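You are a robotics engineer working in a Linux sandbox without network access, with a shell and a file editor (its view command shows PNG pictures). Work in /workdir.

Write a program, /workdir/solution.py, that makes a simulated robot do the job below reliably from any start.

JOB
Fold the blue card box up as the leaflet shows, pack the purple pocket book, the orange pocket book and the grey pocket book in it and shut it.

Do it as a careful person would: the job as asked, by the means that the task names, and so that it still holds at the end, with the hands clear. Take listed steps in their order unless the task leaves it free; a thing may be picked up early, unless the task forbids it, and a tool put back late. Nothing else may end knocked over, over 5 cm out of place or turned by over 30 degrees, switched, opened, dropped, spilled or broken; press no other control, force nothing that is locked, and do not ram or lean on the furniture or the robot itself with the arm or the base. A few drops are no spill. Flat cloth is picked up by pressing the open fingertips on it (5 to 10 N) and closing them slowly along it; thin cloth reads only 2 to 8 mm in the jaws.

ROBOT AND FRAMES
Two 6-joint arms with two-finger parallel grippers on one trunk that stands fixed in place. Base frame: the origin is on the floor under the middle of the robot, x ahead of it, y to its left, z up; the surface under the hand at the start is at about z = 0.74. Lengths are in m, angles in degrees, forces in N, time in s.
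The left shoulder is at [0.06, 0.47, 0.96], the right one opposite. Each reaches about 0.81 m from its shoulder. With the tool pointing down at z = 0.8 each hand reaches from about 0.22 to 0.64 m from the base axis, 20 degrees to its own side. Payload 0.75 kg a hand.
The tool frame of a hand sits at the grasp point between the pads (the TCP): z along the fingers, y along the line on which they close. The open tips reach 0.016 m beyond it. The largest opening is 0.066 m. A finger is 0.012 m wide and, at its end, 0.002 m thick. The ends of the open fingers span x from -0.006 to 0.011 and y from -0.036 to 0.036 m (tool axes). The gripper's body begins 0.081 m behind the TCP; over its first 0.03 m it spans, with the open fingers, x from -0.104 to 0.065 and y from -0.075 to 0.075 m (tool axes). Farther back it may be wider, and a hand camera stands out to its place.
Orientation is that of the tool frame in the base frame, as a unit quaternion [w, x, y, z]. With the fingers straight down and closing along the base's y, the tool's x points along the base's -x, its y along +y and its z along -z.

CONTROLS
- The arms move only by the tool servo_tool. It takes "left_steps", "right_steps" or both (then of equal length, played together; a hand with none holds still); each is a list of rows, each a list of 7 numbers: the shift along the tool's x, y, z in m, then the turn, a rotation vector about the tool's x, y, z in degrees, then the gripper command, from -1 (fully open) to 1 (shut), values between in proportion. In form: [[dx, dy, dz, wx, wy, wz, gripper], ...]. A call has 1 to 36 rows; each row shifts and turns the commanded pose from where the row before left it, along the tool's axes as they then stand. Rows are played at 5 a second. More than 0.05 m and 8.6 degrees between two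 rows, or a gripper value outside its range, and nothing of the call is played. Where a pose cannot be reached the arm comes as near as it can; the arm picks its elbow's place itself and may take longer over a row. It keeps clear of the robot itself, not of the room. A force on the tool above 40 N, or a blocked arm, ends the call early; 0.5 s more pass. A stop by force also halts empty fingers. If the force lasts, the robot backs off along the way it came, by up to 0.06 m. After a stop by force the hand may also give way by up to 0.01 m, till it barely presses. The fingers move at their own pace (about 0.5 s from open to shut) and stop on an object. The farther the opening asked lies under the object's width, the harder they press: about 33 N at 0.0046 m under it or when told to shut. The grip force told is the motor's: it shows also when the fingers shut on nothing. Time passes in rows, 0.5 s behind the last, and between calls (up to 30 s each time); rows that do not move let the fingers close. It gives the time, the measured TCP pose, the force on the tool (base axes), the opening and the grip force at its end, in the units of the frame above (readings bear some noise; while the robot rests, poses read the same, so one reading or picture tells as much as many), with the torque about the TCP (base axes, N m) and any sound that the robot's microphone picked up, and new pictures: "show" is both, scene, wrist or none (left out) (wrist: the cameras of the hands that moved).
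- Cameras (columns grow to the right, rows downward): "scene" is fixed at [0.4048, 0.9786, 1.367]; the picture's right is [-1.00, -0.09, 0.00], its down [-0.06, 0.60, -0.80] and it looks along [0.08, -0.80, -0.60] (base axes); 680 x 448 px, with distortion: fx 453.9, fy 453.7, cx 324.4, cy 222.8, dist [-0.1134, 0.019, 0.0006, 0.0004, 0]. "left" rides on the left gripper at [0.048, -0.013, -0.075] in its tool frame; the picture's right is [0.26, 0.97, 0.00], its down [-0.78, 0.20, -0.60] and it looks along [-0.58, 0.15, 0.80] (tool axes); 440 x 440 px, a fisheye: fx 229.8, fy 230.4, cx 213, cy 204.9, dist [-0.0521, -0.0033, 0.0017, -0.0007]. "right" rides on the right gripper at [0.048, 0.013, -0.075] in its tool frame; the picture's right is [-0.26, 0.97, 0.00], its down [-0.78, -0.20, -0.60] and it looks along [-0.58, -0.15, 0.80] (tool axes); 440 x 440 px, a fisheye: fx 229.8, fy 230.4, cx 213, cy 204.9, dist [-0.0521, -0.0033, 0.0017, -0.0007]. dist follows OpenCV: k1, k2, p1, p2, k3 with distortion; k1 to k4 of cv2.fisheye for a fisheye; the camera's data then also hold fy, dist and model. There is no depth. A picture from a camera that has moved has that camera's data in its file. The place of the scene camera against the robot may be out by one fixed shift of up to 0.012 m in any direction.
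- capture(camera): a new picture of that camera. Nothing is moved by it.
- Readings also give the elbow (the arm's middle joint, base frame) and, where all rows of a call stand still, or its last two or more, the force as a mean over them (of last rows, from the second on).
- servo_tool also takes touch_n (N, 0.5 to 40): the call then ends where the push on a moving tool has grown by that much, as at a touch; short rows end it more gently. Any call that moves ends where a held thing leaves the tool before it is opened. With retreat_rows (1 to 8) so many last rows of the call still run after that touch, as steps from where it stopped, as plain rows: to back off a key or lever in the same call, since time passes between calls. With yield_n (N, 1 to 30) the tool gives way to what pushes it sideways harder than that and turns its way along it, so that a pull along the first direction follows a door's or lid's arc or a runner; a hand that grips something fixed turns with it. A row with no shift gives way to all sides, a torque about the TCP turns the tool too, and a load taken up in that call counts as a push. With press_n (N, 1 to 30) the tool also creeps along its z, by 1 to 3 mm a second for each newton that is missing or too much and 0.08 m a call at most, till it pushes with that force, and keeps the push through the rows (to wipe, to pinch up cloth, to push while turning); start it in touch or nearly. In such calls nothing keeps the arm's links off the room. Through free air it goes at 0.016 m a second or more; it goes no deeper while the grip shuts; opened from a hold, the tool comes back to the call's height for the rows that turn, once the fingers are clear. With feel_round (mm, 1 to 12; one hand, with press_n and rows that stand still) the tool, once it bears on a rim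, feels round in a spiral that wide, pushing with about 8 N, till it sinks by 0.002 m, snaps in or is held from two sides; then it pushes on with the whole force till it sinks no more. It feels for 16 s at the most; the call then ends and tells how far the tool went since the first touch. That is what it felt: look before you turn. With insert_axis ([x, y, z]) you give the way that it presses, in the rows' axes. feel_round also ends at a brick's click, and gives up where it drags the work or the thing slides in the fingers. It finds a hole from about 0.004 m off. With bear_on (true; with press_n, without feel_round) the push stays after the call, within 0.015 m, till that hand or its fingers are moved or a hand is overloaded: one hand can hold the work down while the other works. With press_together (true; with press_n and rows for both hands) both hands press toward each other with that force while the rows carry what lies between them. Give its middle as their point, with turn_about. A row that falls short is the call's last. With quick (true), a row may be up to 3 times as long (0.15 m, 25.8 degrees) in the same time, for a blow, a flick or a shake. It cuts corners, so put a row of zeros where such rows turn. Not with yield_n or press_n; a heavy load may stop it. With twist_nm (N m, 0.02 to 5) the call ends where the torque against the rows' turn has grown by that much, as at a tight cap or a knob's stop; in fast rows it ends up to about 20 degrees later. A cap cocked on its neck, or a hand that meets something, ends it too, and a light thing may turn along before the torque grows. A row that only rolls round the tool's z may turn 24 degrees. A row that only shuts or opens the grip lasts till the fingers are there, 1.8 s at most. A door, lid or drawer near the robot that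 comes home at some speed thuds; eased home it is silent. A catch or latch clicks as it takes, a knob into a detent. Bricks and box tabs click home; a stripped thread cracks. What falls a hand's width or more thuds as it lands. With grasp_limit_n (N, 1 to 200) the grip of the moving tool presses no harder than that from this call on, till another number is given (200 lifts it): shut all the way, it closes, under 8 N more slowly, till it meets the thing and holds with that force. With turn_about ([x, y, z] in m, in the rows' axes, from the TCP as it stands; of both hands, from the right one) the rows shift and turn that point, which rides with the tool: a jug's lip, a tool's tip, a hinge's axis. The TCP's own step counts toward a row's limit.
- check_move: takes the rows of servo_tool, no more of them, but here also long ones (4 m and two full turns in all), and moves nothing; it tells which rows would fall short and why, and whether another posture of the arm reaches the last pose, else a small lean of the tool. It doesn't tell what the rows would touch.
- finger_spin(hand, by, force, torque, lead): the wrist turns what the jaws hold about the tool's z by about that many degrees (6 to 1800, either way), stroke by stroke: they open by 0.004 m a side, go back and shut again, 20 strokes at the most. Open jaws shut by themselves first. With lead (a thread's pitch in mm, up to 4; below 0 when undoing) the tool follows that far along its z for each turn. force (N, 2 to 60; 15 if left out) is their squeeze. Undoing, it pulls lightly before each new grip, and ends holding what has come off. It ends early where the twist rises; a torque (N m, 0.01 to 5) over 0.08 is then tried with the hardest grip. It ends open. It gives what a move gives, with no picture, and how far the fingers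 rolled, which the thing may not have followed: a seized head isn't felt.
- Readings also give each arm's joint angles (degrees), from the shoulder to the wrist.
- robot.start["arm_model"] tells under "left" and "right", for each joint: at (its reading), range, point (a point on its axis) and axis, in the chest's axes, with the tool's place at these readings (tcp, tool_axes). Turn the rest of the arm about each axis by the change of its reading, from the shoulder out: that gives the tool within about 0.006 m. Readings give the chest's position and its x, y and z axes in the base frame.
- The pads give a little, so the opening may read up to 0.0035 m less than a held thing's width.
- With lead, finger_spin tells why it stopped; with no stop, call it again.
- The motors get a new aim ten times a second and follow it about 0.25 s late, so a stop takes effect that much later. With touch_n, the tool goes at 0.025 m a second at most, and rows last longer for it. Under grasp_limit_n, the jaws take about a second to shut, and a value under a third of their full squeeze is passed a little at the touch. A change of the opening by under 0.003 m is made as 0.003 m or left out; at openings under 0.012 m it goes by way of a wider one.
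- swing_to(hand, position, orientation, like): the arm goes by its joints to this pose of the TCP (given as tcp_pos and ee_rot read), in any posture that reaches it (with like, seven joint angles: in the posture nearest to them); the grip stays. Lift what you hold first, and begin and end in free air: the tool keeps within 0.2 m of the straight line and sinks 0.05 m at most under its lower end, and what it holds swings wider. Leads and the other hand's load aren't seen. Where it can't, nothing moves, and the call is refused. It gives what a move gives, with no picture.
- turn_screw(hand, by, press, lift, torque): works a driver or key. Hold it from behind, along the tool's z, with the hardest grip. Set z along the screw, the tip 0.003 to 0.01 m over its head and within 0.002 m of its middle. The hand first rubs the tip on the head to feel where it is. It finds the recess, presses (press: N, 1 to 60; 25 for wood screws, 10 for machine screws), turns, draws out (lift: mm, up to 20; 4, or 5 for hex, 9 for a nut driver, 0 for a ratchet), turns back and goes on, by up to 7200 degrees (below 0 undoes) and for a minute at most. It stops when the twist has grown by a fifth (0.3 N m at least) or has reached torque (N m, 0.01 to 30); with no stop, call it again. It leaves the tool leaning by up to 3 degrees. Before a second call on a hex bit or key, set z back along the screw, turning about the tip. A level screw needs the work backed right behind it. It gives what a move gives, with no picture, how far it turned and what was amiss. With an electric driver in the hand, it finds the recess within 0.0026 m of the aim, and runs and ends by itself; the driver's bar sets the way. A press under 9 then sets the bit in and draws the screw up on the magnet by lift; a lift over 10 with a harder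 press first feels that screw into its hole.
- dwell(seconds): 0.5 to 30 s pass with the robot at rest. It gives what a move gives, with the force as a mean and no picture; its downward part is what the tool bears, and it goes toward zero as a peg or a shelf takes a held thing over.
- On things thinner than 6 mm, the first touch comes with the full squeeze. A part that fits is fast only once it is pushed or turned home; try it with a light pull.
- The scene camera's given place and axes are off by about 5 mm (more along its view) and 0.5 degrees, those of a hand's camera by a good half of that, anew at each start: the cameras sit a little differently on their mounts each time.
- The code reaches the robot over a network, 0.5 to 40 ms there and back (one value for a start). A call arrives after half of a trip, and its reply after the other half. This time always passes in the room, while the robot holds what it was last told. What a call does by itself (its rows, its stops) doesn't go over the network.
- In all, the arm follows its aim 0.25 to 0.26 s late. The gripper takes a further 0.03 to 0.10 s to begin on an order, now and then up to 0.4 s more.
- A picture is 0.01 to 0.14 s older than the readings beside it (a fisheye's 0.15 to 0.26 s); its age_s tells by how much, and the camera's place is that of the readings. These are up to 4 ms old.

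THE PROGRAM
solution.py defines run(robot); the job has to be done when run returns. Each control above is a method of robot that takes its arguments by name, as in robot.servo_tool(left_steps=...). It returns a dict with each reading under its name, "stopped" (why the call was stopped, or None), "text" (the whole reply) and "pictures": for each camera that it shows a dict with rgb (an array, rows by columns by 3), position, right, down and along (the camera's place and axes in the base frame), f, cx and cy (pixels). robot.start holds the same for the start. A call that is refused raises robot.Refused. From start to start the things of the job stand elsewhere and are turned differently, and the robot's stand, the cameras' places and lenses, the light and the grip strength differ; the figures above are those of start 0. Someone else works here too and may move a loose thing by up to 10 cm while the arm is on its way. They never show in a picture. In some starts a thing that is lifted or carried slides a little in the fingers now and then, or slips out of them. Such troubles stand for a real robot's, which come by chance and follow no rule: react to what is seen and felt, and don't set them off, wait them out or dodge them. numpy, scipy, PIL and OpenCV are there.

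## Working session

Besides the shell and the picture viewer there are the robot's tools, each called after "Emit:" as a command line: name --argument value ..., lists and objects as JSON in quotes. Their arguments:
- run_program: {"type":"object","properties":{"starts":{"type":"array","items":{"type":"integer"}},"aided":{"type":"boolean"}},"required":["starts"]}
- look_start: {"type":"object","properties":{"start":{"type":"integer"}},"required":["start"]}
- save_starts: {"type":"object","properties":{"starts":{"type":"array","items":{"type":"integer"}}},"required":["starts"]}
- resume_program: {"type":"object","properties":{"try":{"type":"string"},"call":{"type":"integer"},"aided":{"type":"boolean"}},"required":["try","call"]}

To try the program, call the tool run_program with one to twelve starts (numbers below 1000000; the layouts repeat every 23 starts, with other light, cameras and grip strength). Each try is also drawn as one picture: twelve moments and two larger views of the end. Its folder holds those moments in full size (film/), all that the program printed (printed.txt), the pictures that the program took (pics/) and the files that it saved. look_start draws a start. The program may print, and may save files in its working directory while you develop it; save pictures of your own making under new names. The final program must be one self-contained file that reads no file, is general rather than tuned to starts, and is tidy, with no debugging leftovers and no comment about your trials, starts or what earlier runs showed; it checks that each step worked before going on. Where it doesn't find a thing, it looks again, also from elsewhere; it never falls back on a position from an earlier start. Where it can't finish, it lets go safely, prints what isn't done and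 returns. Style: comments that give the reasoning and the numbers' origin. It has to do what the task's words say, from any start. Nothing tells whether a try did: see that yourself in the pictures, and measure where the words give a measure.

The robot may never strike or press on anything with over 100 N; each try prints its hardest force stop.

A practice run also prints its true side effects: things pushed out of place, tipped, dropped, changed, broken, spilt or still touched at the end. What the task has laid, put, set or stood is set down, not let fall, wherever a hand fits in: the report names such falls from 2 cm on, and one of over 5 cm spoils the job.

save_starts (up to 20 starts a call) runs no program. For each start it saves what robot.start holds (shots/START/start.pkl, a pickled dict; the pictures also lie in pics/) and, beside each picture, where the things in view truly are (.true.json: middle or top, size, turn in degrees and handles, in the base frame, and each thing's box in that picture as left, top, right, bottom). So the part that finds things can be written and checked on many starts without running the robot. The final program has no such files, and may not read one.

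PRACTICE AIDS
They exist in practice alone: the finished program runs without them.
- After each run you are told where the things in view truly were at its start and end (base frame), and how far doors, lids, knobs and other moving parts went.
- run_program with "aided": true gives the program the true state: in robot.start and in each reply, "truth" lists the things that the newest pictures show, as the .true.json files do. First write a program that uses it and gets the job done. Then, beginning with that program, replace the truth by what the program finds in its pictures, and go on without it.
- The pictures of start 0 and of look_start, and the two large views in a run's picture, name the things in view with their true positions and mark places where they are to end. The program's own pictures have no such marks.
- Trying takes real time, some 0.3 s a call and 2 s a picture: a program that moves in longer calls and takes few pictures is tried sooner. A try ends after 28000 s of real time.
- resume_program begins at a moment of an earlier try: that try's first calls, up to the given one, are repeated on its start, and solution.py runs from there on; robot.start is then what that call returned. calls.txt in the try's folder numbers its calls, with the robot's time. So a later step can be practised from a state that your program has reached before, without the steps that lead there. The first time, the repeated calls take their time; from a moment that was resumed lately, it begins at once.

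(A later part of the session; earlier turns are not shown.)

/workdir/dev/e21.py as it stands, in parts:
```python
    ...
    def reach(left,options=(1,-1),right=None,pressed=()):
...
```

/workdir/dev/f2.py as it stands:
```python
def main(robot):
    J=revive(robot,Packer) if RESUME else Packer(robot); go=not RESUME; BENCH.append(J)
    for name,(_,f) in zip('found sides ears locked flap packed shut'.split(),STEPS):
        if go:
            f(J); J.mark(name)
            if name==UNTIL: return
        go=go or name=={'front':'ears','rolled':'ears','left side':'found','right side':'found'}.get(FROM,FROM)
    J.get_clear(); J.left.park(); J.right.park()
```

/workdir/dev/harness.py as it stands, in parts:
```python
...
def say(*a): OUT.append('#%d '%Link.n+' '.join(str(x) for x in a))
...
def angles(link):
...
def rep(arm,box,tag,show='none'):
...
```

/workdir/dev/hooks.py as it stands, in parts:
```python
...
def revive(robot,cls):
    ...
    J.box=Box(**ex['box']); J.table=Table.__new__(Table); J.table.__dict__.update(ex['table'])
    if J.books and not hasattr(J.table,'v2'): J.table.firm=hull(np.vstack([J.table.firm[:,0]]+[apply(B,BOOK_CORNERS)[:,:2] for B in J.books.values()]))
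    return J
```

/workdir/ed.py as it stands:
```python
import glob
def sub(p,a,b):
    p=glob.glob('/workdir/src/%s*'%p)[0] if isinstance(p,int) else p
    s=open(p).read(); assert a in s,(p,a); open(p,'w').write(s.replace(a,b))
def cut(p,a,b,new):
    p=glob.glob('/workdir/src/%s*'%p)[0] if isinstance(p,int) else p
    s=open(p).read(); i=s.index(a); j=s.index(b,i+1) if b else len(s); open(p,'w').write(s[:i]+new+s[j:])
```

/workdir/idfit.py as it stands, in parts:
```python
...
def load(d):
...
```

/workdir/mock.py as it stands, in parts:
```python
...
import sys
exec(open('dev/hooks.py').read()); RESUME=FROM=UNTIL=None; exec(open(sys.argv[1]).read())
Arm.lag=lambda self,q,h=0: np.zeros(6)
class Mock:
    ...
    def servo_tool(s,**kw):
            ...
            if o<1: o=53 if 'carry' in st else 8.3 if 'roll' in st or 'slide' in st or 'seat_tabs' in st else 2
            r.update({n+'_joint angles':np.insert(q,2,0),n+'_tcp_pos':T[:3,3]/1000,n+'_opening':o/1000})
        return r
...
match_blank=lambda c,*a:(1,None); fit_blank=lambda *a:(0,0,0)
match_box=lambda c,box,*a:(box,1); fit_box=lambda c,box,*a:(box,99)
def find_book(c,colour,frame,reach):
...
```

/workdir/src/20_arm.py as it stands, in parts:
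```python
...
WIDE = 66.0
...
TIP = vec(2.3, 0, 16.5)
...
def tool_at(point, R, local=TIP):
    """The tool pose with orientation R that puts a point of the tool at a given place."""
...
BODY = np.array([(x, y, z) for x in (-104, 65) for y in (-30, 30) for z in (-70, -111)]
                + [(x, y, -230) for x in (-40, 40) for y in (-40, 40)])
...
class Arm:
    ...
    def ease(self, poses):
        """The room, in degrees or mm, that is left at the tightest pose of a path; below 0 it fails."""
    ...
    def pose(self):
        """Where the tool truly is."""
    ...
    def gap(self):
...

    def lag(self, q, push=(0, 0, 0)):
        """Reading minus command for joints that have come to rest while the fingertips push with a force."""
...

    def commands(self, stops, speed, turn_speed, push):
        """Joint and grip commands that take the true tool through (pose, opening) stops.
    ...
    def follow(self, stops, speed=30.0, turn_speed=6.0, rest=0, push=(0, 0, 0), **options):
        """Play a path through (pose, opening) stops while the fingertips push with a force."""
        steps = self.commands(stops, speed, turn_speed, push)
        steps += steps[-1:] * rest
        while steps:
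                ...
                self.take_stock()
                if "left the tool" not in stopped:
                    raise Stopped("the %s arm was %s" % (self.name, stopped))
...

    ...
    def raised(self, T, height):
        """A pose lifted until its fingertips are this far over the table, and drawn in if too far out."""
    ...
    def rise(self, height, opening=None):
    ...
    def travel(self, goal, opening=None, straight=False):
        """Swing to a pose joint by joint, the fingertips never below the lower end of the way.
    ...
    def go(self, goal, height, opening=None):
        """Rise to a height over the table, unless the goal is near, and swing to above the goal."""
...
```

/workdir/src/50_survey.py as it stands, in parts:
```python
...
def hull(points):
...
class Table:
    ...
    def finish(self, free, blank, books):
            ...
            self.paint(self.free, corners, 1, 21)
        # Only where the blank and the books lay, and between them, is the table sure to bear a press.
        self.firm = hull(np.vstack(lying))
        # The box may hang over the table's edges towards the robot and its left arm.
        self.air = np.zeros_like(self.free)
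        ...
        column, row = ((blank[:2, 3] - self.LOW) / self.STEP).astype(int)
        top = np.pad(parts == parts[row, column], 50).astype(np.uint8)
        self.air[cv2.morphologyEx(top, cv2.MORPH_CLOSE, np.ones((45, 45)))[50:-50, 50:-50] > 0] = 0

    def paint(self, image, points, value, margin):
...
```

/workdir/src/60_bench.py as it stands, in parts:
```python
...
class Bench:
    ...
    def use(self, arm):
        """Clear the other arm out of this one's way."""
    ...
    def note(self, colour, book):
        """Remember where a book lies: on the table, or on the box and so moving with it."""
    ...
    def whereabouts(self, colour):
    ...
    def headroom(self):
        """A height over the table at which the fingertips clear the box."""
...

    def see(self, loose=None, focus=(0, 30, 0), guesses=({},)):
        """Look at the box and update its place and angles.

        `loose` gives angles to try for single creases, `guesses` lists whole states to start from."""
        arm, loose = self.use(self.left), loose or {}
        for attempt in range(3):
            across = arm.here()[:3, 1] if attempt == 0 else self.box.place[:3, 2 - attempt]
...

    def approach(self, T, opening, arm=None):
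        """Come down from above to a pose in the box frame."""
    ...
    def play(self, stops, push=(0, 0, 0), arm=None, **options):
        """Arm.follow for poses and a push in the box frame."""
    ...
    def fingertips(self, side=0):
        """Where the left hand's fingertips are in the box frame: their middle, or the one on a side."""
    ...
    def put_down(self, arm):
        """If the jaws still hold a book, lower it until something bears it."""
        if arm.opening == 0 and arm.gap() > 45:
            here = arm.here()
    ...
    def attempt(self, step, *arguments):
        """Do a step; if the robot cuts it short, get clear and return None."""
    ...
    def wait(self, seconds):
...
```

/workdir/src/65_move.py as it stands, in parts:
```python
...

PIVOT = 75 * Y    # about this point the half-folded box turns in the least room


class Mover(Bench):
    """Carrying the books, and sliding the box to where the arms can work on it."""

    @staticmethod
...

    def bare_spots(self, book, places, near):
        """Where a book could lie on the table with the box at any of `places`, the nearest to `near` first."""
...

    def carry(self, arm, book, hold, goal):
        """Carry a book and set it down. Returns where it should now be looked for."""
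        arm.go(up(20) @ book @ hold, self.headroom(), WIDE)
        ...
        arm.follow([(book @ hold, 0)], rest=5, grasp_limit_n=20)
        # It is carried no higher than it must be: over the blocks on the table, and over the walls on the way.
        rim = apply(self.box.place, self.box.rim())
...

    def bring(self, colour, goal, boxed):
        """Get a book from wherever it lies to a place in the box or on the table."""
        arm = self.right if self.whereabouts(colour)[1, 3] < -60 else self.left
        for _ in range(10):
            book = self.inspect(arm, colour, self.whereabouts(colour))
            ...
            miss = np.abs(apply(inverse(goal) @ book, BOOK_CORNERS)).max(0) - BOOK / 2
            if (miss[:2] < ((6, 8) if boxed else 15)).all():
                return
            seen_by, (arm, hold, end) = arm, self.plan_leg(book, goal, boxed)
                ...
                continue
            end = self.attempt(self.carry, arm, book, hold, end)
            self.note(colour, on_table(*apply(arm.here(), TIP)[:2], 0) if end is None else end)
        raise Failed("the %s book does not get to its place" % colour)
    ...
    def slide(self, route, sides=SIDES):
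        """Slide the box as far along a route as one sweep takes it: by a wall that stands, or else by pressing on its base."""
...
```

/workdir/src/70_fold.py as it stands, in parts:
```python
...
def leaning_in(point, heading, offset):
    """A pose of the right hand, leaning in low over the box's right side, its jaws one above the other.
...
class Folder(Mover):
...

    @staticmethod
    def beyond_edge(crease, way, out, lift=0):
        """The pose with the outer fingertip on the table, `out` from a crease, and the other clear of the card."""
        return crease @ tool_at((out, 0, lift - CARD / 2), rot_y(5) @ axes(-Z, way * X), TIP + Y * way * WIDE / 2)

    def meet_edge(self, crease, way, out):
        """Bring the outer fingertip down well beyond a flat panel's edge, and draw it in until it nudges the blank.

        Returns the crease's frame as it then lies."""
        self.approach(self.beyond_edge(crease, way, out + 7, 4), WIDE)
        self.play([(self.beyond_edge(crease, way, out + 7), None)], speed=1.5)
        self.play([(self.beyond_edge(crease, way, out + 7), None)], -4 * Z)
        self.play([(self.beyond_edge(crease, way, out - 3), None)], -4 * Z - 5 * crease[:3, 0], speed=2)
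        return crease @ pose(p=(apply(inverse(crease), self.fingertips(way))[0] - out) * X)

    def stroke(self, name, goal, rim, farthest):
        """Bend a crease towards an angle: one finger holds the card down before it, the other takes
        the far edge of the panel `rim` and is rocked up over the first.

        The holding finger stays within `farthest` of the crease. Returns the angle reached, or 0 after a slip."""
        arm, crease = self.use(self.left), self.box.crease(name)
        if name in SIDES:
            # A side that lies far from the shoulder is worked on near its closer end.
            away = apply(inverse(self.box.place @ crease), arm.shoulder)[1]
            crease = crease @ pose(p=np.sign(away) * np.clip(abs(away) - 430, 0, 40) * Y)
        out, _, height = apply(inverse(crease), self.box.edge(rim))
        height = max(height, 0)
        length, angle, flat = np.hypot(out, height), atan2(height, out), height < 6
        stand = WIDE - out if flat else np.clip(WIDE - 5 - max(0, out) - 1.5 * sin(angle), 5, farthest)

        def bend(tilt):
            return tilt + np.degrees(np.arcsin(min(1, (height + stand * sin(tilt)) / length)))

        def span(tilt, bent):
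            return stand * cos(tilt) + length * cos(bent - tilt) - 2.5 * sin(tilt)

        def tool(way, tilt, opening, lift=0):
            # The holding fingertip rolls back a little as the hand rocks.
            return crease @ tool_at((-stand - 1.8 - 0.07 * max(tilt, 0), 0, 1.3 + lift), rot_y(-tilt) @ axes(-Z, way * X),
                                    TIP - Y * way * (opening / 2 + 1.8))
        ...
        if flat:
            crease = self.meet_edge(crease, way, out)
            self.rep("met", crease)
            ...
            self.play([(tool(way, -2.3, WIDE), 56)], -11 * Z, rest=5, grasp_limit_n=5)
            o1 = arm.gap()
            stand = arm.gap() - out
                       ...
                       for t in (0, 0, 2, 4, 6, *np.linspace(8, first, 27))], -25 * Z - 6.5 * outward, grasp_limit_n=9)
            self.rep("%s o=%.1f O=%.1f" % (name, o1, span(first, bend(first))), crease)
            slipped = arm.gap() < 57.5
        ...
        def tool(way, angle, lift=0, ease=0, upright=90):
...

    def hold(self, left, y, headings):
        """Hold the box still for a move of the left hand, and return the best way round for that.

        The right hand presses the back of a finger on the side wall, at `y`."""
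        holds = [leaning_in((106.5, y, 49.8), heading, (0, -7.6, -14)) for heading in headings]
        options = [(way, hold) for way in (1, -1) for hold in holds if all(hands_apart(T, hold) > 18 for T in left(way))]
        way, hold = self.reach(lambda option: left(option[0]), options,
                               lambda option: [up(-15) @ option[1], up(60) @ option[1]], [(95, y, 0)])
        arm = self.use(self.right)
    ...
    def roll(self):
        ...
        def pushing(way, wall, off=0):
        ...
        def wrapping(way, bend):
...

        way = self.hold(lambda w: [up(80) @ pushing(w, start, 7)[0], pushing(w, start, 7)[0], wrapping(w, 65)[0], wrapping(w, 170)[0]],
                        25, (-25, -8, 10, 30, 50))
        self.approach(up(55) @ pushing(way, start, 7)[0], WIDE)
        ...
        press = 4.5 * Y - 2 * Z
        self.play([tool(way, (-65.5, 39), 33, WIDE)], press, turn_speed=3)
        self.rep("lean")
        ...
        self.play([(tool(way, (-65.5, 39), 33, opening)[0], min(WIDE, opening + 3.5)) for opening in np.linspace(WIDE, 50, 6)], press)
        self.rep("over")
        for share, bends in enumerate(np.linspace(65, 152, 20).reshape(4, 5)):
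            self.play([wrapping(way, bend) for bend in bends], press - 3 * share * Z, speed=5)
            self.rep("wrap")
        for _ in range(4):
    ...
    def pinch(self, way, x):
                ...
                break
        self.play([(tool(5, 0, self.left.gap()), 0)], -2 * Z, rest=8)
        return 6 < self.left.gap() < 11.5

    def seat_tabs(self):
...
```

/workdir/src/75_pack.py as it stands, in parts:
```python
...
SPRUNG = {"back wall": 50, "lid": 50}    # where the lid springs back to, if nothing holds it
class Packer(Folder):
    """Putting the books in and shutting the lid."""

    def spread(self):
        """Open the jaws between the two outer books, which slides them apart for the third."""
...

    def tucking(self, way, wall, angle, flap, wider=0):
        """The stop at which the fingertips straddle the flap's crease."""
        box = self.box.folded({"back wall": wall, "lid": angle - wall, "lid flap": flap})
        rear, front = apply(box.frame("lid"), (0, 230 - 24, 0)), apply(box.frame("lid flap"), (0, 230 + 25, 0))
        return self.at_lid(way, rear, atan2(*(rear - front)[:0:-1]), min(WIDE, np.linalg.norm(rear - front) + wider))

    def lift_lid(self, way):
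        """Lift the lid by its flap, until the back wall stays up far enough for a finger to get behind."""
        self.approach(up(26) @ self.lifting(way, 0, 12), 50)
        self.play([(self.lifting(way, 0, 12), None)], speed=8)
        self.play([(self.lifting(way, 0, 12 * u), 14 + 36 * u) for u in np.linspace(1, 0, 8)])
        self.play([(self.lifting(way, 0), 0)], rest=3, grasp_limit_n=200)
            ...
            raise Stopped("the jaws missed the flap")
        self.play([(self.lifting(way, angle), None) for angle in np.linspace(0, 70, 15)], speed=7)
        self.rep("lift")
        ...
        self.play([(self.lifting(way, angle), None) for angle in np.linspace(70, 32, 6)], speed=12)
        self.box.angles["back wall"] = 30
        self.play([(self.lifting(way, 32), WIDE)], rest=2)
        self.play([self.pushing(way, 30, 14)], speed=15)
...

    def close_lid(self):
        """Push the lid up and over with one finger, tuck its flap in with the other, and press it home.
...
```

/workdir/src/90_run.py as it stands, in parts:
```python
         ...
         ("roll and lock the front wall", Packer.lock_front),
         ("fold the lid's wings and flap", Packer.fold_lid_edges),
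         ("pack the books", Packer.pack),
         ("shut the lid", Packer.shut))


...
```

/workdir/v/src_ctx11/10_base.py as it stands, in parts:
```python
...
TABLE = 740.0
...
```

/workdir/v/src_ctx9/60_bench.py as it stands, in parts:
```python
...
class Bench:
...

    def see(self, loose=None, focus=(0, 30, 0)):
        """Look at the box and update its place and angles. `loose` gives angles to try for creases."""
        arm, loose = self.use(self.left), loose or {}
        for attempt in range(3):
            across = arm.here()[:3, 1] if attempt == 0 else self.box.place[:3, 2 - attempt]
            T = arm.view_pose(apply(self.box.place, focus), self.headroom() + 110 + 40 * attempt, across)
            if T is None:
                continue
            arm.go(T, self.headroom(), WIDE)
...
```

```bash
cd /workdir && cat > t2.py <<'E'
from ed import *
# --- table
cut(50,'''        # Only where the blank and the books lay''','''        # The box may hang''','')
sub(50,'''        top = np.pad(parts == parts[row, column], 50).astype(np.uint8)
        self.air[cv2.morphologyEx(top, cv2.MORPH_CLOSE, np.ones((45, 45)))[50:-50, 50:-50] > 0] = 0
''','''        top = parts == parts[row, column]
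        self.air[cv2.morphologyEx(np.pad(top, 50).astype(np.uint8), cv2.MORPH_CLOSE, np.ones((45, 45)))[50:-50, 50:-50] > 0] = 0
        # A wooden floor can pass for the table, so that is trusted to bear a press no farther out than things lay on it.
        corners, cells = np.vstack(lying)[:, :2], np.argwhere(top)[:, ::-1] * self.STEP + self.LOW
        self.firm = hull(np.vstack([corners, cells[((cells > corners.min(0) + 15) & (cells < corners.max(0) - 15)).all(1)]]))
''')
sub('dev/hooks.py',"    if J.books and not hasattr(J.table,'v2')","    if 0")
# --- flat stroke
cut(70,'''    def meet_edge(''','''    def stroke(''','''    def meet_edge(self, crease, way, out):
        """Feel for the table well beyond a flat panel's edge, then draw the fingertip in until it nudges the blank.

        Returns the crease's frame as it then lies, and the height at which the table was felt."""
        self.approach(self.beyond_edge(crease, way, out + 7, 5), WIDE)
        self.play([(self.beyond_edge(crease, way, out + 7), None)], speed=1.5)
        self.play([(self.beyond_edge(crease, way, out + 7), None)], -4 * Z)
        floor = self.fingertips(way)[2]
        # A fingertip that bears on the table sticks to it.
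        self.play([(self.beyond_edge(crease, way, out + 5, floor + 1), None)], speed=1)
        self.play([(self.beyond_edge(crease, way, out - 5, floor + 0.6), None)], -3 * crease[:3, 0], speed=2)
        return crease @ pose(p=(apply(inverse(crease), self.fingertips(way))[0] - out) * X), floor

''')
cut(70,'''            crease = self.meet_edge(crease, way, out)''','''            o1 = arm.gap()''','''            crease, floor = self.meet_edge(crease, way, out)
            self.rep("met %.1f" % floor, crease)
            # The hand rocks until the outer fingertip just leaves the table; then the other bears all the load.
            for low in (-2.6, -2, -1.5, -1, -0.5):
                self.play([(tool(way, low, WIDE), None)], -15 * Z, turn_speed=1.2)
                if self.fingertips(way)[2] > floor + 0.1:
                    break
            # The jaws are told to close by so little that a holding finger which slips does not get to the crease.
            self.play([(tool(way, low, WIDE), 56)], -15 * Z - 2 * outward, rest=5, grasp_limit_n=5)
''')
sub(70,'"%s o=%.1f O=%.1f" % (name, o1,','"%s %g o=%.1f O=%.1f" % (name, low, o1,')
# --- roll
sub(70,"wrapping(w, 65)[0]","wrapping(w, 53)[0]")
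sub(70,"(-65.5, 39), 33,","(-65.5, 39), 42,")
sub(70,"np.linspace(65, 152, 20).reshape(4, 5)","np.linspace(53, 152, 24).reshape(4, 6)")
sub(70,'''        self.rep("over")
''','''        self.rep("over")
        if self.link.reply["left_grasp_force"] > 8:
            raise Stopped("the finger caught on the inner wall's edge")
''')
sub(70,'''        self.play([(tool(5, 0, self.left.gap()), 0)], -2 * Z, rest=8)
        return 6 < self.left.gap() < 11.5
''','''        together = 6 < self.left.gap() < 11.5
        # Its creases drive the inner wall down into the slots, once the jaws ease enough to let it slide.
        for squeeze in (200, 20, 14, 10, 7) if together else ():
            clicks = self.link.clicks
            self.play([(tool(5, 0, 8.3), 0)], -2 * Z, rest=6, grasp_limit_n=squeeze)
            self.rep("ease")
            if self.link.clicks > clicks:
                break
        return together
''')
# --- carrying
cut(65,'''    @staticmethod
    def plan_carry''','''    def bare_spots(''','''    def way_in(self, book, goal):
        """The places that a book passes on its way into the box."""
        x, y, _ = apply(inverse(self.box.place), book[:3, 3])
        passed = 0 if x > 110 and y < 120 else 1 if y > 110 else 2
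        return [pose(goal[:3, :3], point) for point in apply(self.box.place, WAY_IN[passed:])]

    def plan_carry(self, arm, book, goal, boxed):
        """The least tilted hold across a book that serves all the way: (hold, goal), or None.

        A book may be laid either way round. Only a nearly upright hand fits between the box's walls."""
        def room(hold, end):
            way = [up(CARRY_HEIGHT) @ T for T in (book, *(self.way_in(book, end) if boxed else ()), end)]
            return min(arm.ease([T @ hold]) for T in (book, end, *way))

        tilts, sides = (range(-20, 21, 5), (-4, 0, 4)) if boxed else (range(-45, 46, 5), range(-12, 13, 3))
        for tilt, side in sorted(((t, s) for t in tilts for s in sides), key=lambda lean: abs(lean[0]) + 4 * abs(lean[1])):
            holds = [tool_at((0, 0, max(6, 1.5 + 33 * sin(abs(side)))), rot_y(side) @ rot_x(tilt) @ axes(-Z, way * X)) for way in (1, -1)]
            plans = [(hold, goal @ pose(rot_z(turn))) for hold in holds for turn in (0, 180)
                     if apply(hold, BODY)[:, 2].min() > 20 and arm.ease([book @ hold]) > 3]
            rooms = [room(*plan) for plan in plans]
            if max(rooms, default=0) > 3:
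                return plans[np.argmax(rooms)]
        return None

''')
sub(65,'''PIVOT = 75 * Y    # about this point the half-folded box turns in the least room
''','''PIVOT = 75 * Y       # about this point the half-folded box turns in the least room
# Books are carried just over the 23 mm blocks on the table, and so cannot fall far if they slip.
# At that height they go round the box's side and in between its back ears.
CARRY_HEIGHT = 34
WAY_IN = np.array([(165, 120, 0), (0, 120, 0), (0, 4, 0)])
''')
sub(65,'''def carry(self, arm, book, hold, goal):
        """Carry a book and set it down.''','''def carry(self, arm, book, hold, goal, boxed):
        """Carry a book and set it down.''')
cut(65,'''        # It is carried no higher than it must be''','''    def bring(''','''        way = [*(self.way_in(book, goal) if boxed else ()), goal]
        # Only if the box stands between the book and the first of these places is it lifted over the walls.
        rim = apply(self.box.place, self.box.rim())
        near = cdist(rim[:, :2], np.linspace(book[:2, 3], way[0][:2, 3], 30)).min(1) < (55 if len(way) != 2 else 0)
        height = max(CARRY_HEIGHT + 6, rim[near, 2].max(initial=0) - TABLE + 18)
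        start, first = arm.raised(book @ hold, height), arm.raised(way[0] @ hold, height)
        say("carry", arm.name, "gap", round(arm.gap(), 1), "h", round(height), len(way), "tilt", np.round(np.degrees(np.arcsin(hold[:2, 2]))))
        for move in (lambda: arm.follow([(start, None)], speed=10), lambda: arm.travel(first, straight=True),
                     lambda: arm.follow([(arm.raised(T @ hold, CARRY_HEIGHT + 6), None) for T in way for _ in range(2)], speed=12),
                     lambda: arm.move(up(8) @ goal @ hold, speed=10, within=1.5), lambda: arm.follow([(up(-1) @ goal @ hold, None)], speed=3)):
            # The pads give, so a held book reads about a millimetre less than its width.
            if not 49 < arm.gap() < 57:
                raise Stopped("the book is not in the jaws")
            move()
        arm.follow([(goal @ hold, 58)], rest=2)
        arm.rise(self.headroom())
        return goal

''')
sub(65,'''set it down. Returns where it should now be looked for."""''','''set it down. Returns where it now lies."""''')
sub(65,'''        arm = self.right if self.whereabouts(colour)[1, 3] < -60 else self.left
        for _ in range(10):''','''        arm, slipped = self.right if self.whereabouts(colour)[1, 3] < -60 else self.left, False
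        for count in range(12):''')
sub(65,'''            if (miss[:2] < ((6, 8) if boxed else 15)).all():
                return''','''            # A book that has merely dropped into its place is taken up again and set down.
            if (miss[:2] < (vec(6, 8) + max(0, count - 5) if boxed else 15)).all() and not (slipped and count < 9):
                return''')
sub(65,'''            end = self.attempt(self.carry, arm, book, hold, end)
            self.note(colour, on_table(*apply(arm.here(), TIP)[:2], 0) if end is None else end)''','''            slipped = self.attempt(self.carry, arm, book, hold, end, boxed) is None
            self.note(colour, on_table(*apply(arm.here(), TIP)[:2], yaw_of(arm.here() @ inverse(hold))) if slipped else end)''')
sub(20,'''                if "left the tool" not in stopped:''','''                if "left the tool" not in stopped or holding:''')
sub(20,'''        steps = self.commands(stops, speed, turn_speed, push)
''','''        holding, steps = self.holds_book(), self.commands(stops, speed, turn_speed, push)
''')
sub(20,'''    def lag(self''','''    def holds_book(self):
        return self.opening == 0 and self.gap() > 45

    def lag(self''')
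sub(60,"if arm.opening == 0 and arm.gap() > 45:","if arm.holds_book():")
# --- packing
cut(75,'''    def spread(self)''','''    @staticmethod
    def at_lid''','''    @staticmethod
    def across(way, point, lean=0):
        """The pose with the fingertips at a point and the jaws across the box, leaning sideways."""
        return tool_at(point, rot_y(lean) @ axes(-Z, way * X))

    def spread(self):
        """Open the jaws between the two outer books, which slides them apart for the third."""
        self.use(self.left)
        way = self.reach(lambda w: [self.across(w, (0, 8, height)) for height in (80, 8)])
        self.approach(self.across(way, (0, 8, 26)), 26)
        self.play([(self.across(way, (0, 8, 9)), None)], speed=6)
        self.play([(self.across(way, (0, 8, 9)), opening) for opening in range(31, 60, 4)], rest=2)
        self.left.rise(self.headroom())

    def close_up(self, side):
        """Push an outer book back against the middle one, so that the lid's wing finds room beside it.

        The shut fingers are a wedge of 44 degrees; leaning by half of that, they slide down along the wall."""
        def path(way):
            return [self.across(way, (side * x, 8, z), -23 * side) for x, z in ((92, 62), (94, 30), (100, 26), (100, 13), (91, 13), (95, 30))]

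        self.use(self.left)
        above, *down = path(self.reach(path))
        self.approach(above, 0)
        self.play([(T, 0) for T in (*down, above)], speed=5)

    def pack(self):
        """Lay the books side by side. The fingers widen upwards, so 56 mm is as far out as they go."""
        self.reach(lambda w: [self.across(w, point + 45 * Z) for point in (*WAY_IN, 90 * X, -90 * X)])
        for colour, x in zip(PACKING_ORDER, (-55, 55, 0)):
            if x == 0:
                self.attempt(self.spread)
            self.bring(colour, self.box.place @ pose(p=(x, 8, CARD)), True)
            self.see()
        for side in (1, -1):
            self.attempt(self.close_up, side)
        self.see()

''')
sub(90,'''         ("fold the lid's wings and flap", Packer.fold_lid_edges),
         ("pack the books", Packer.pack),
''','''         ("pack the books", Packer.pack),
         ("fold the lid's wings and flap", Packer.fold_lid_edges),
''')
sub('dev/f2.py',"locked flap packed shut","locked packed flap shut")
# --- lid
cut(75,'''    def tucking(''','''    def lift_lid(''','''    def tucking(self, way, wall, angle, flap, wider=0):
        """The stop at which the fingertips straddle the flap's crease.

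        Towards the end the flap slides down along the front fingertip, which stays above the front wall."""
        box = self.box.folded({"back wall": wall, "lid": angle - wall, "lid flap": flap})
        down = np.interp(angle, (164, 170), (25, 14))
        rear = apply(box.frame("lid"), (0, 230 - np.sqrt(34.7 ** 2 - down ** 2), 0))
        front = apply(box.frame("lid flap"), (0, 230 + down, 0))
        return self.at_lid(way, rear, atan2(*(rear - front)[:0:-1]), min(WIDE, np.linalg.norm(rear - front) + wider))

''')
cut(75,'''    def close_lid(''',None,'''    def swing_lid(self, way, start, flap):
        """Push the lid up and over with one finger, and bend its flap square with the other."""
        self.box.angles.update(SPRUNG)
        self.play([self.pushing(way, angle) for angle in np.linspace(start, 138, 24)], -2 * Y, speed=7, grasp_limit_n=200)
        self.rep("push")
        # The front finger has to get onto the flap's face; on its edge the lid would jam between the jaws.
        self.play([self.tucking(way, 88, 138, flap, 20)], -2 * Y, turn_speed=3)
        self.play([(T, opening + 3) for T, opening in (self.tucking(way, 88, 138, flap, wider) for wider in (12, 8, 4, 0))], -2 * Y)
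        self.rep("over")
        # Pushed at its flap, the lid draws back until the wings catch on the back ears.
        for wall, angle, bend, force in ((88, 147, flap + 8, -1), (87, 149, 68, 2), (84, 151, 82, 5)):
            self.play([self.tucking(way, wall, angle, bend)], force * Y - Z, speed=4, turn_speed=3)
            self.rep("tuck %d" % angle)

    def lower_lid(self, way, stop, push):
        """Go to a stop with the rear fingertip on the lid, which must not be forced if something is in its way."""
        self.play([stop], push, speed=3, turn_speed=3)
        if self.fingertips(way)[2] > apply(stop[0], TIP + Y * way * stop[1] / 2)[2] + 8:
            raise Stopped("the lid is stuck")

    def tuck(self, way, start):
        """Guide the flap down inside the front wall, from an angle of the lid on."""
        # Bent this far, the flap's edge passes 8 mm inside the wall, if the front finger's lag is made up.
        lag = 0
        for wall, angle, bend in ((84, 152, 96), (84, 154, 105), (84, 156, 105), (84.5, 160, 104), (85, 162, 103),
                                  (85, 164, 101), (85.5, 167, 98), (86, 170, 95)):
            if angle >= start:
                T, opening = self.tucking(way, wall, angle, bend)
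                self.lower_lid(way, (pose(p=lag * Y) @ T, opening), 6 * Y - 2 * Z)
                lag = np.clip(lag + 0.7 * (apply(T, TIP - Y * way * opening / 2) - self.fingertips(-way))[1], -3, 7)
                self.rep("tuck %d %.1f" % (angle, lag))
        self.lower_lid(way, self.pushing(way, 170, 3, 48), -4 * Z)

    def close_lid(self):
        """Bring the lid down from wherever it stands. Returns whether it went all the way."""
        angle, flap = self.box.angles["back wall"] + self.box.angles["lid"], min(self.box.angles["lid flap"] - 13, 45)
        start = min(range(30, 121, 2), key=lambda a: abs(64 + 166 * cos(a) - self.box.edge("lid")[1]))
        flat, ajar = angle < 15, angle > 150

        def first(way):
            if ajar:
                return self.tucking(way, 86, min(angle, 164) - 2, 90, 20)
            return (self.lifting(way, 0, 12), 50) if flat else self.pushing(way, start, 25)

        def poses(way):
            return [up(60) @ first(way)[0], first(way)[0], self.lifting(way, 70), self.pushing(way, 90)[0],
                    self.tucking(way, 88, 138, flap)[0], self.tucking(way, 85, 164, 96)[0]]

        # Only on the front wall's end is the holding finger out of the way of both wing and flap.
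        way = self.hold(poses, (110, -61), (-40, -20, 0, 20))
        if flat:
            self.lift_lid(way)
        else:
            self.approach(*first(way))
        if not ajar:
            self.swing_lid(way, start, flap)
        self.tuck(way, min(angle, 164) - 4)
        here = self.right.here()
        self.right.follow([(up(3) @ here, None), (up(5) @ here @ up(-70), None)], speed=10)
        self.rep("free")
        for angle in (174, 177, 180.5):
            self.lower_lid(way, self.pushing(way, angle, 3, 48), -5 * Z)
        self.rep("home")
        self.wait(5)
        home = self.fingertips()[2] < 57
        self.play([(up(10) @ self.pushing(way, 180, 3, 48)[0], None)], speed=3)
        self.left.rise(self.headroom())
        self.rep("up")
        return home

    def shut(self):
        """Close the lid until it stays down. It has no catch: the springy flap holds it against the front wall."""
        for _ in range(4):
            home = self.attempt(self.close_lid)
            # A lid that is ajar shows only from the side.
            self.see(focus=(-170, 0, 0))
            if home and self.box.angles["back wall"] + self.box.angles["lid"] > 172:
                return
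        raise Failed("the lid does not stay shut")


''')
sub(75,'''        self.play([(self.lifting(way, angle), None) for angle in np.linspace(0, 70, 15)], speed=7)''','''        self.box.angles["back wall"] = 30
        self.play([(self.lifting(way, angle), None) for angle in np.linspace(0, 70, 15)], speed=7)''')
sub(75,'''        self.box.angles["back wall"] = 30
        self.play([(self.lifting(way, 32), WIDE)]''','''        self.play([(self.lifting(way, 32), WIDE)]''')
sub(70,"def hold(self, left, y, headings):","def hold(self, left, point, headings):")
sub(70,"on the side wall, at `y`.","on the wall's top, at `point`.")
sub(70,"leaning_in((106.5, y, 49.8), heading","leaning_in((*point, 49.8), heading")
sub(70,"[(95, y, 0)])","[(95, point[1], 0)])")
sub(70,"25, (-25, -8, 10, 30, 50))","(106.5, 25), (-25, -8, 10, 30, 50))")
sub(60,'''    def see(self, loose=None, focus=(0, 30, 0), guesses=({},)):
        """Look at the box and update its place and angles.

        `loose` gives angles to try for single creases, `guesses` lists whole states to start from."""
        arm, loose = self.use(self.left), loose or {}
''','''    def see(self, loose=None, focus=(0, 30, 0)):
        """Look at the box and update its place, and the angles of the creases for which `loose` lists some to try."""
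        arm, loose, guesses = self.use(self.left), loose or {}, [{}]
        if self.box.angles["back wall"] > 0:
            # Once raised, the lid may be shut, ajar or sprung open to any degree, and it keeps creeping.
            loose = {"back wall": np.arange(8, 91, 4), "lid": np.arange(0, 97, 4), "lid flap": np.arange(22, 100, 8)}
            guesses += [dict(zip(loose, state)) for state in ((88, 92, 86), (86, 78, 90), (50, 50, 45), (32, 40, 55), (30, 0, 55))]
''')
sub('mock.py',"r.update({n+'_joint angles'","r.update({n+'_grasp_force':0,n+'_joint angles'")
sub('mock.py',"match_box=lambda c,box,*a:(box,1)","match_box=lambda c,box,*a:(box,1+box.angles['lid']/1000)")
E
python3 t2.py; cat > mk_all.sh <<'E'
(timeout 560 python3 mock.py dev/f2.py 0 1 2 3 4 5 6 7 8 9 10 11 > v/m1.txt 2>&1 & timeout 560 python3 mock.py dev/f2.py 12 13 14 15 16 17 18 19 20 21 22 > v/m2.txt 2>&1; wait); cat v/m1.txt v/m2.txt | sed -E 's/(lef|rig) //g' > v/mock.txt
E
sh mk_all.sh; cat v/mock.txt | cut -c1-230
```

```text
0 1256s c11 ear cal cal >386,208,-99 loc >388,247,-107 cal cal cal cal pac >343,292,-107 >342,253,-77 fla shu 
1 1285s c7 >429,359,-121 >418,322,-92 ear cal >374,227,-99 loc cal car cal cal cal pac >329,272,-99 fla >345,243,-76 shu r:limit@bring/carry/travel r:limit@pack/bring/carry 
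2 1187s c4 ear >397,199,-97 loc >402,248,-112 cal cal car cal cal pac >357,308,-112 >337,269,-82 fla >339,244,-74 shu r:limit@bring/carry/travel r:limit@pack/bring/carry 
3 1159s c4 ear >381,220,-97 loc cal cal car cal pac >291,220,-97 fla >338,191,-75 shu r:limit@bring/carry/travel r:limit@pack/bring/carry 
4 1270s c5 ear >405,139,-59 >364,176,-89 loc >369,220,-112 cal cal car cal car cal pac >324,265,-112 >320,227,-82 fla >335,227,-82 shu r:limit@bring/carry/travel r:limit@pack/bring/carry 
5 1229s c7 >377,385,-86 ear >414,357,-64 cal >378,225,-102 loc cal cal car cal pac >303,240,-102 fla >333,210,-79 shu r:limit@bring/carry/travel r:limit@pack/bring/carry 
6 1310s c11 >381,384,-58 >402,376,-50 ear cal cal >370,206,-96 loc >374,225,-110 cal cal cal cal pac >314,255,-110 >310,226,-88 fla >328,207,-73 shu 
7 1258s c5 ear >398,139,-54 >369,185,-92 loc >369,245,-92 car cal car cal cal pac >312,264,-107 fla >341,226,-77 shu r:limit@bring/carry/travel r:limit@pack/bring/carry 
8 1426s c6 >470,107,66 >476,136,88 >476,181,88 >428,112,21 ear >371,114,-24 >332,86,-46 loc >332,176,-46 car cal car cal car cal pac >356,39,-24 >394,33,6 >394,18,6 fla >332,56,-46 shu r:limit@bring/carry/travel r:limit@pack/bring
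9 1232s c5 ear >392,207,-100 loc >398,240,-115 cal car cal car cal pac >352,300,-115 >347,267,-78 fla >347,252,-78 shu r:limit@bring/carry/travel r:limit@pack/bring/carry 
10 1312s c10 >534,334,96 >523,317,58 ear >486,332,20 cal >370,219,-100 loc cal car cal cal cal pac >310,249,-100 fla >341,220,-77 shu r:limit@bring/carry/travel r:limit@pack/bring/carry 
11 1309s c6 >366,339,-100 >369,301,-70 ear >394,284,-55 cal >365,195,-92 loc >365,240,-92 cal cal cal car cal pac >320,255,-92 fla >337,235,-77 shu r:limit@bring/carry/travel r:limit@pack/bring/carry 
12 1263s c5 ear >394,107,-52 >364,128,-82 loc >369,197,-112 car cal car cal car cal pac >294,227,-112 fla >324,169,-67 shu r:limit@bring/carry/travel r:limit@pack/bring/carry 
13 1213s c7 ear cal >373,214,-97 loc cal cal car cal pac >313,244,-97 fla >345,215,-75 shu r:limit@bring/carry/travel r:limit@pack/bring/carry 
14 1248s c5 >441,275,51 ear >418,242,28 >358,237,-69 >368,221,-92 loc cal car cal car cal pac >308,236,-92 fla >340,216,-77 shu r:limit@bring/carry/travel r:limit@pack/bring/carry 
15 1213s c5 ear >411,308,-60 >372,236,-98 loc car cal cal cal cal pac >312,251,-98 fla >344,221,-76 shu r:limit@bring/carry/travel r:limit@pack/bring/carry 
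16 1303s c8 >432,289,-63 ear cal car >380,217,-101 loc cal car cal car cal pac >320,262,-101 fla >335,232,-79 shu r:limit@bring/carry/travel r:limit@pack/bring/carry 
17 1274s c8 >423,416,-113 >417,377,-84 ear car >373,217,-98 loc car cal car cal cal pac >313,247,-98 fla >344,218,-76 shu r:limit@bring/carry/travel r:limit@pack/bring/carry 
18 1258s c5 >420,313,-130 >403,277,-100 ear >417,258,-85 >403,202,-100 loc >403,277,-100 cal cal cal cal cal pac >343,292,-100 fla >344,248,-77 shu 
19 1258s c5 >369,168,-78 ear >396,141,-56 >368,187,-93 loc >375,215,-116 car cal car cal car cal pac >345,290,-116 >339,243,-78 fla shu r:limit@bring/carry/travel r:limit@pack/bring/carry 
20 1212s c5 >418,252,-69 ear >369,246,-99 car cal pac >309,246,-99 fla >340,216,-77 shu r:limit@bring/carry/travel r:limit@pack/bring/carry 
21 1211s c8 >463,368,137 ear cal >369,225,-103 loc cal cal car cal pac >324,270,-103 fla >338,241,-81 shu r:limit@bring/carry/travel r:limit@pack/bring/carry 
22 1287s c5 >398,175,-78 ear >416,166,-71 >398,205,-101 loc >404,238,-116 car cal cal cal car cal pac >329,268,-116 >322,245,-86 fla >338,235,-79 shu r:limit@bring/carry/travel r:limit@pack/bring/carry 
```

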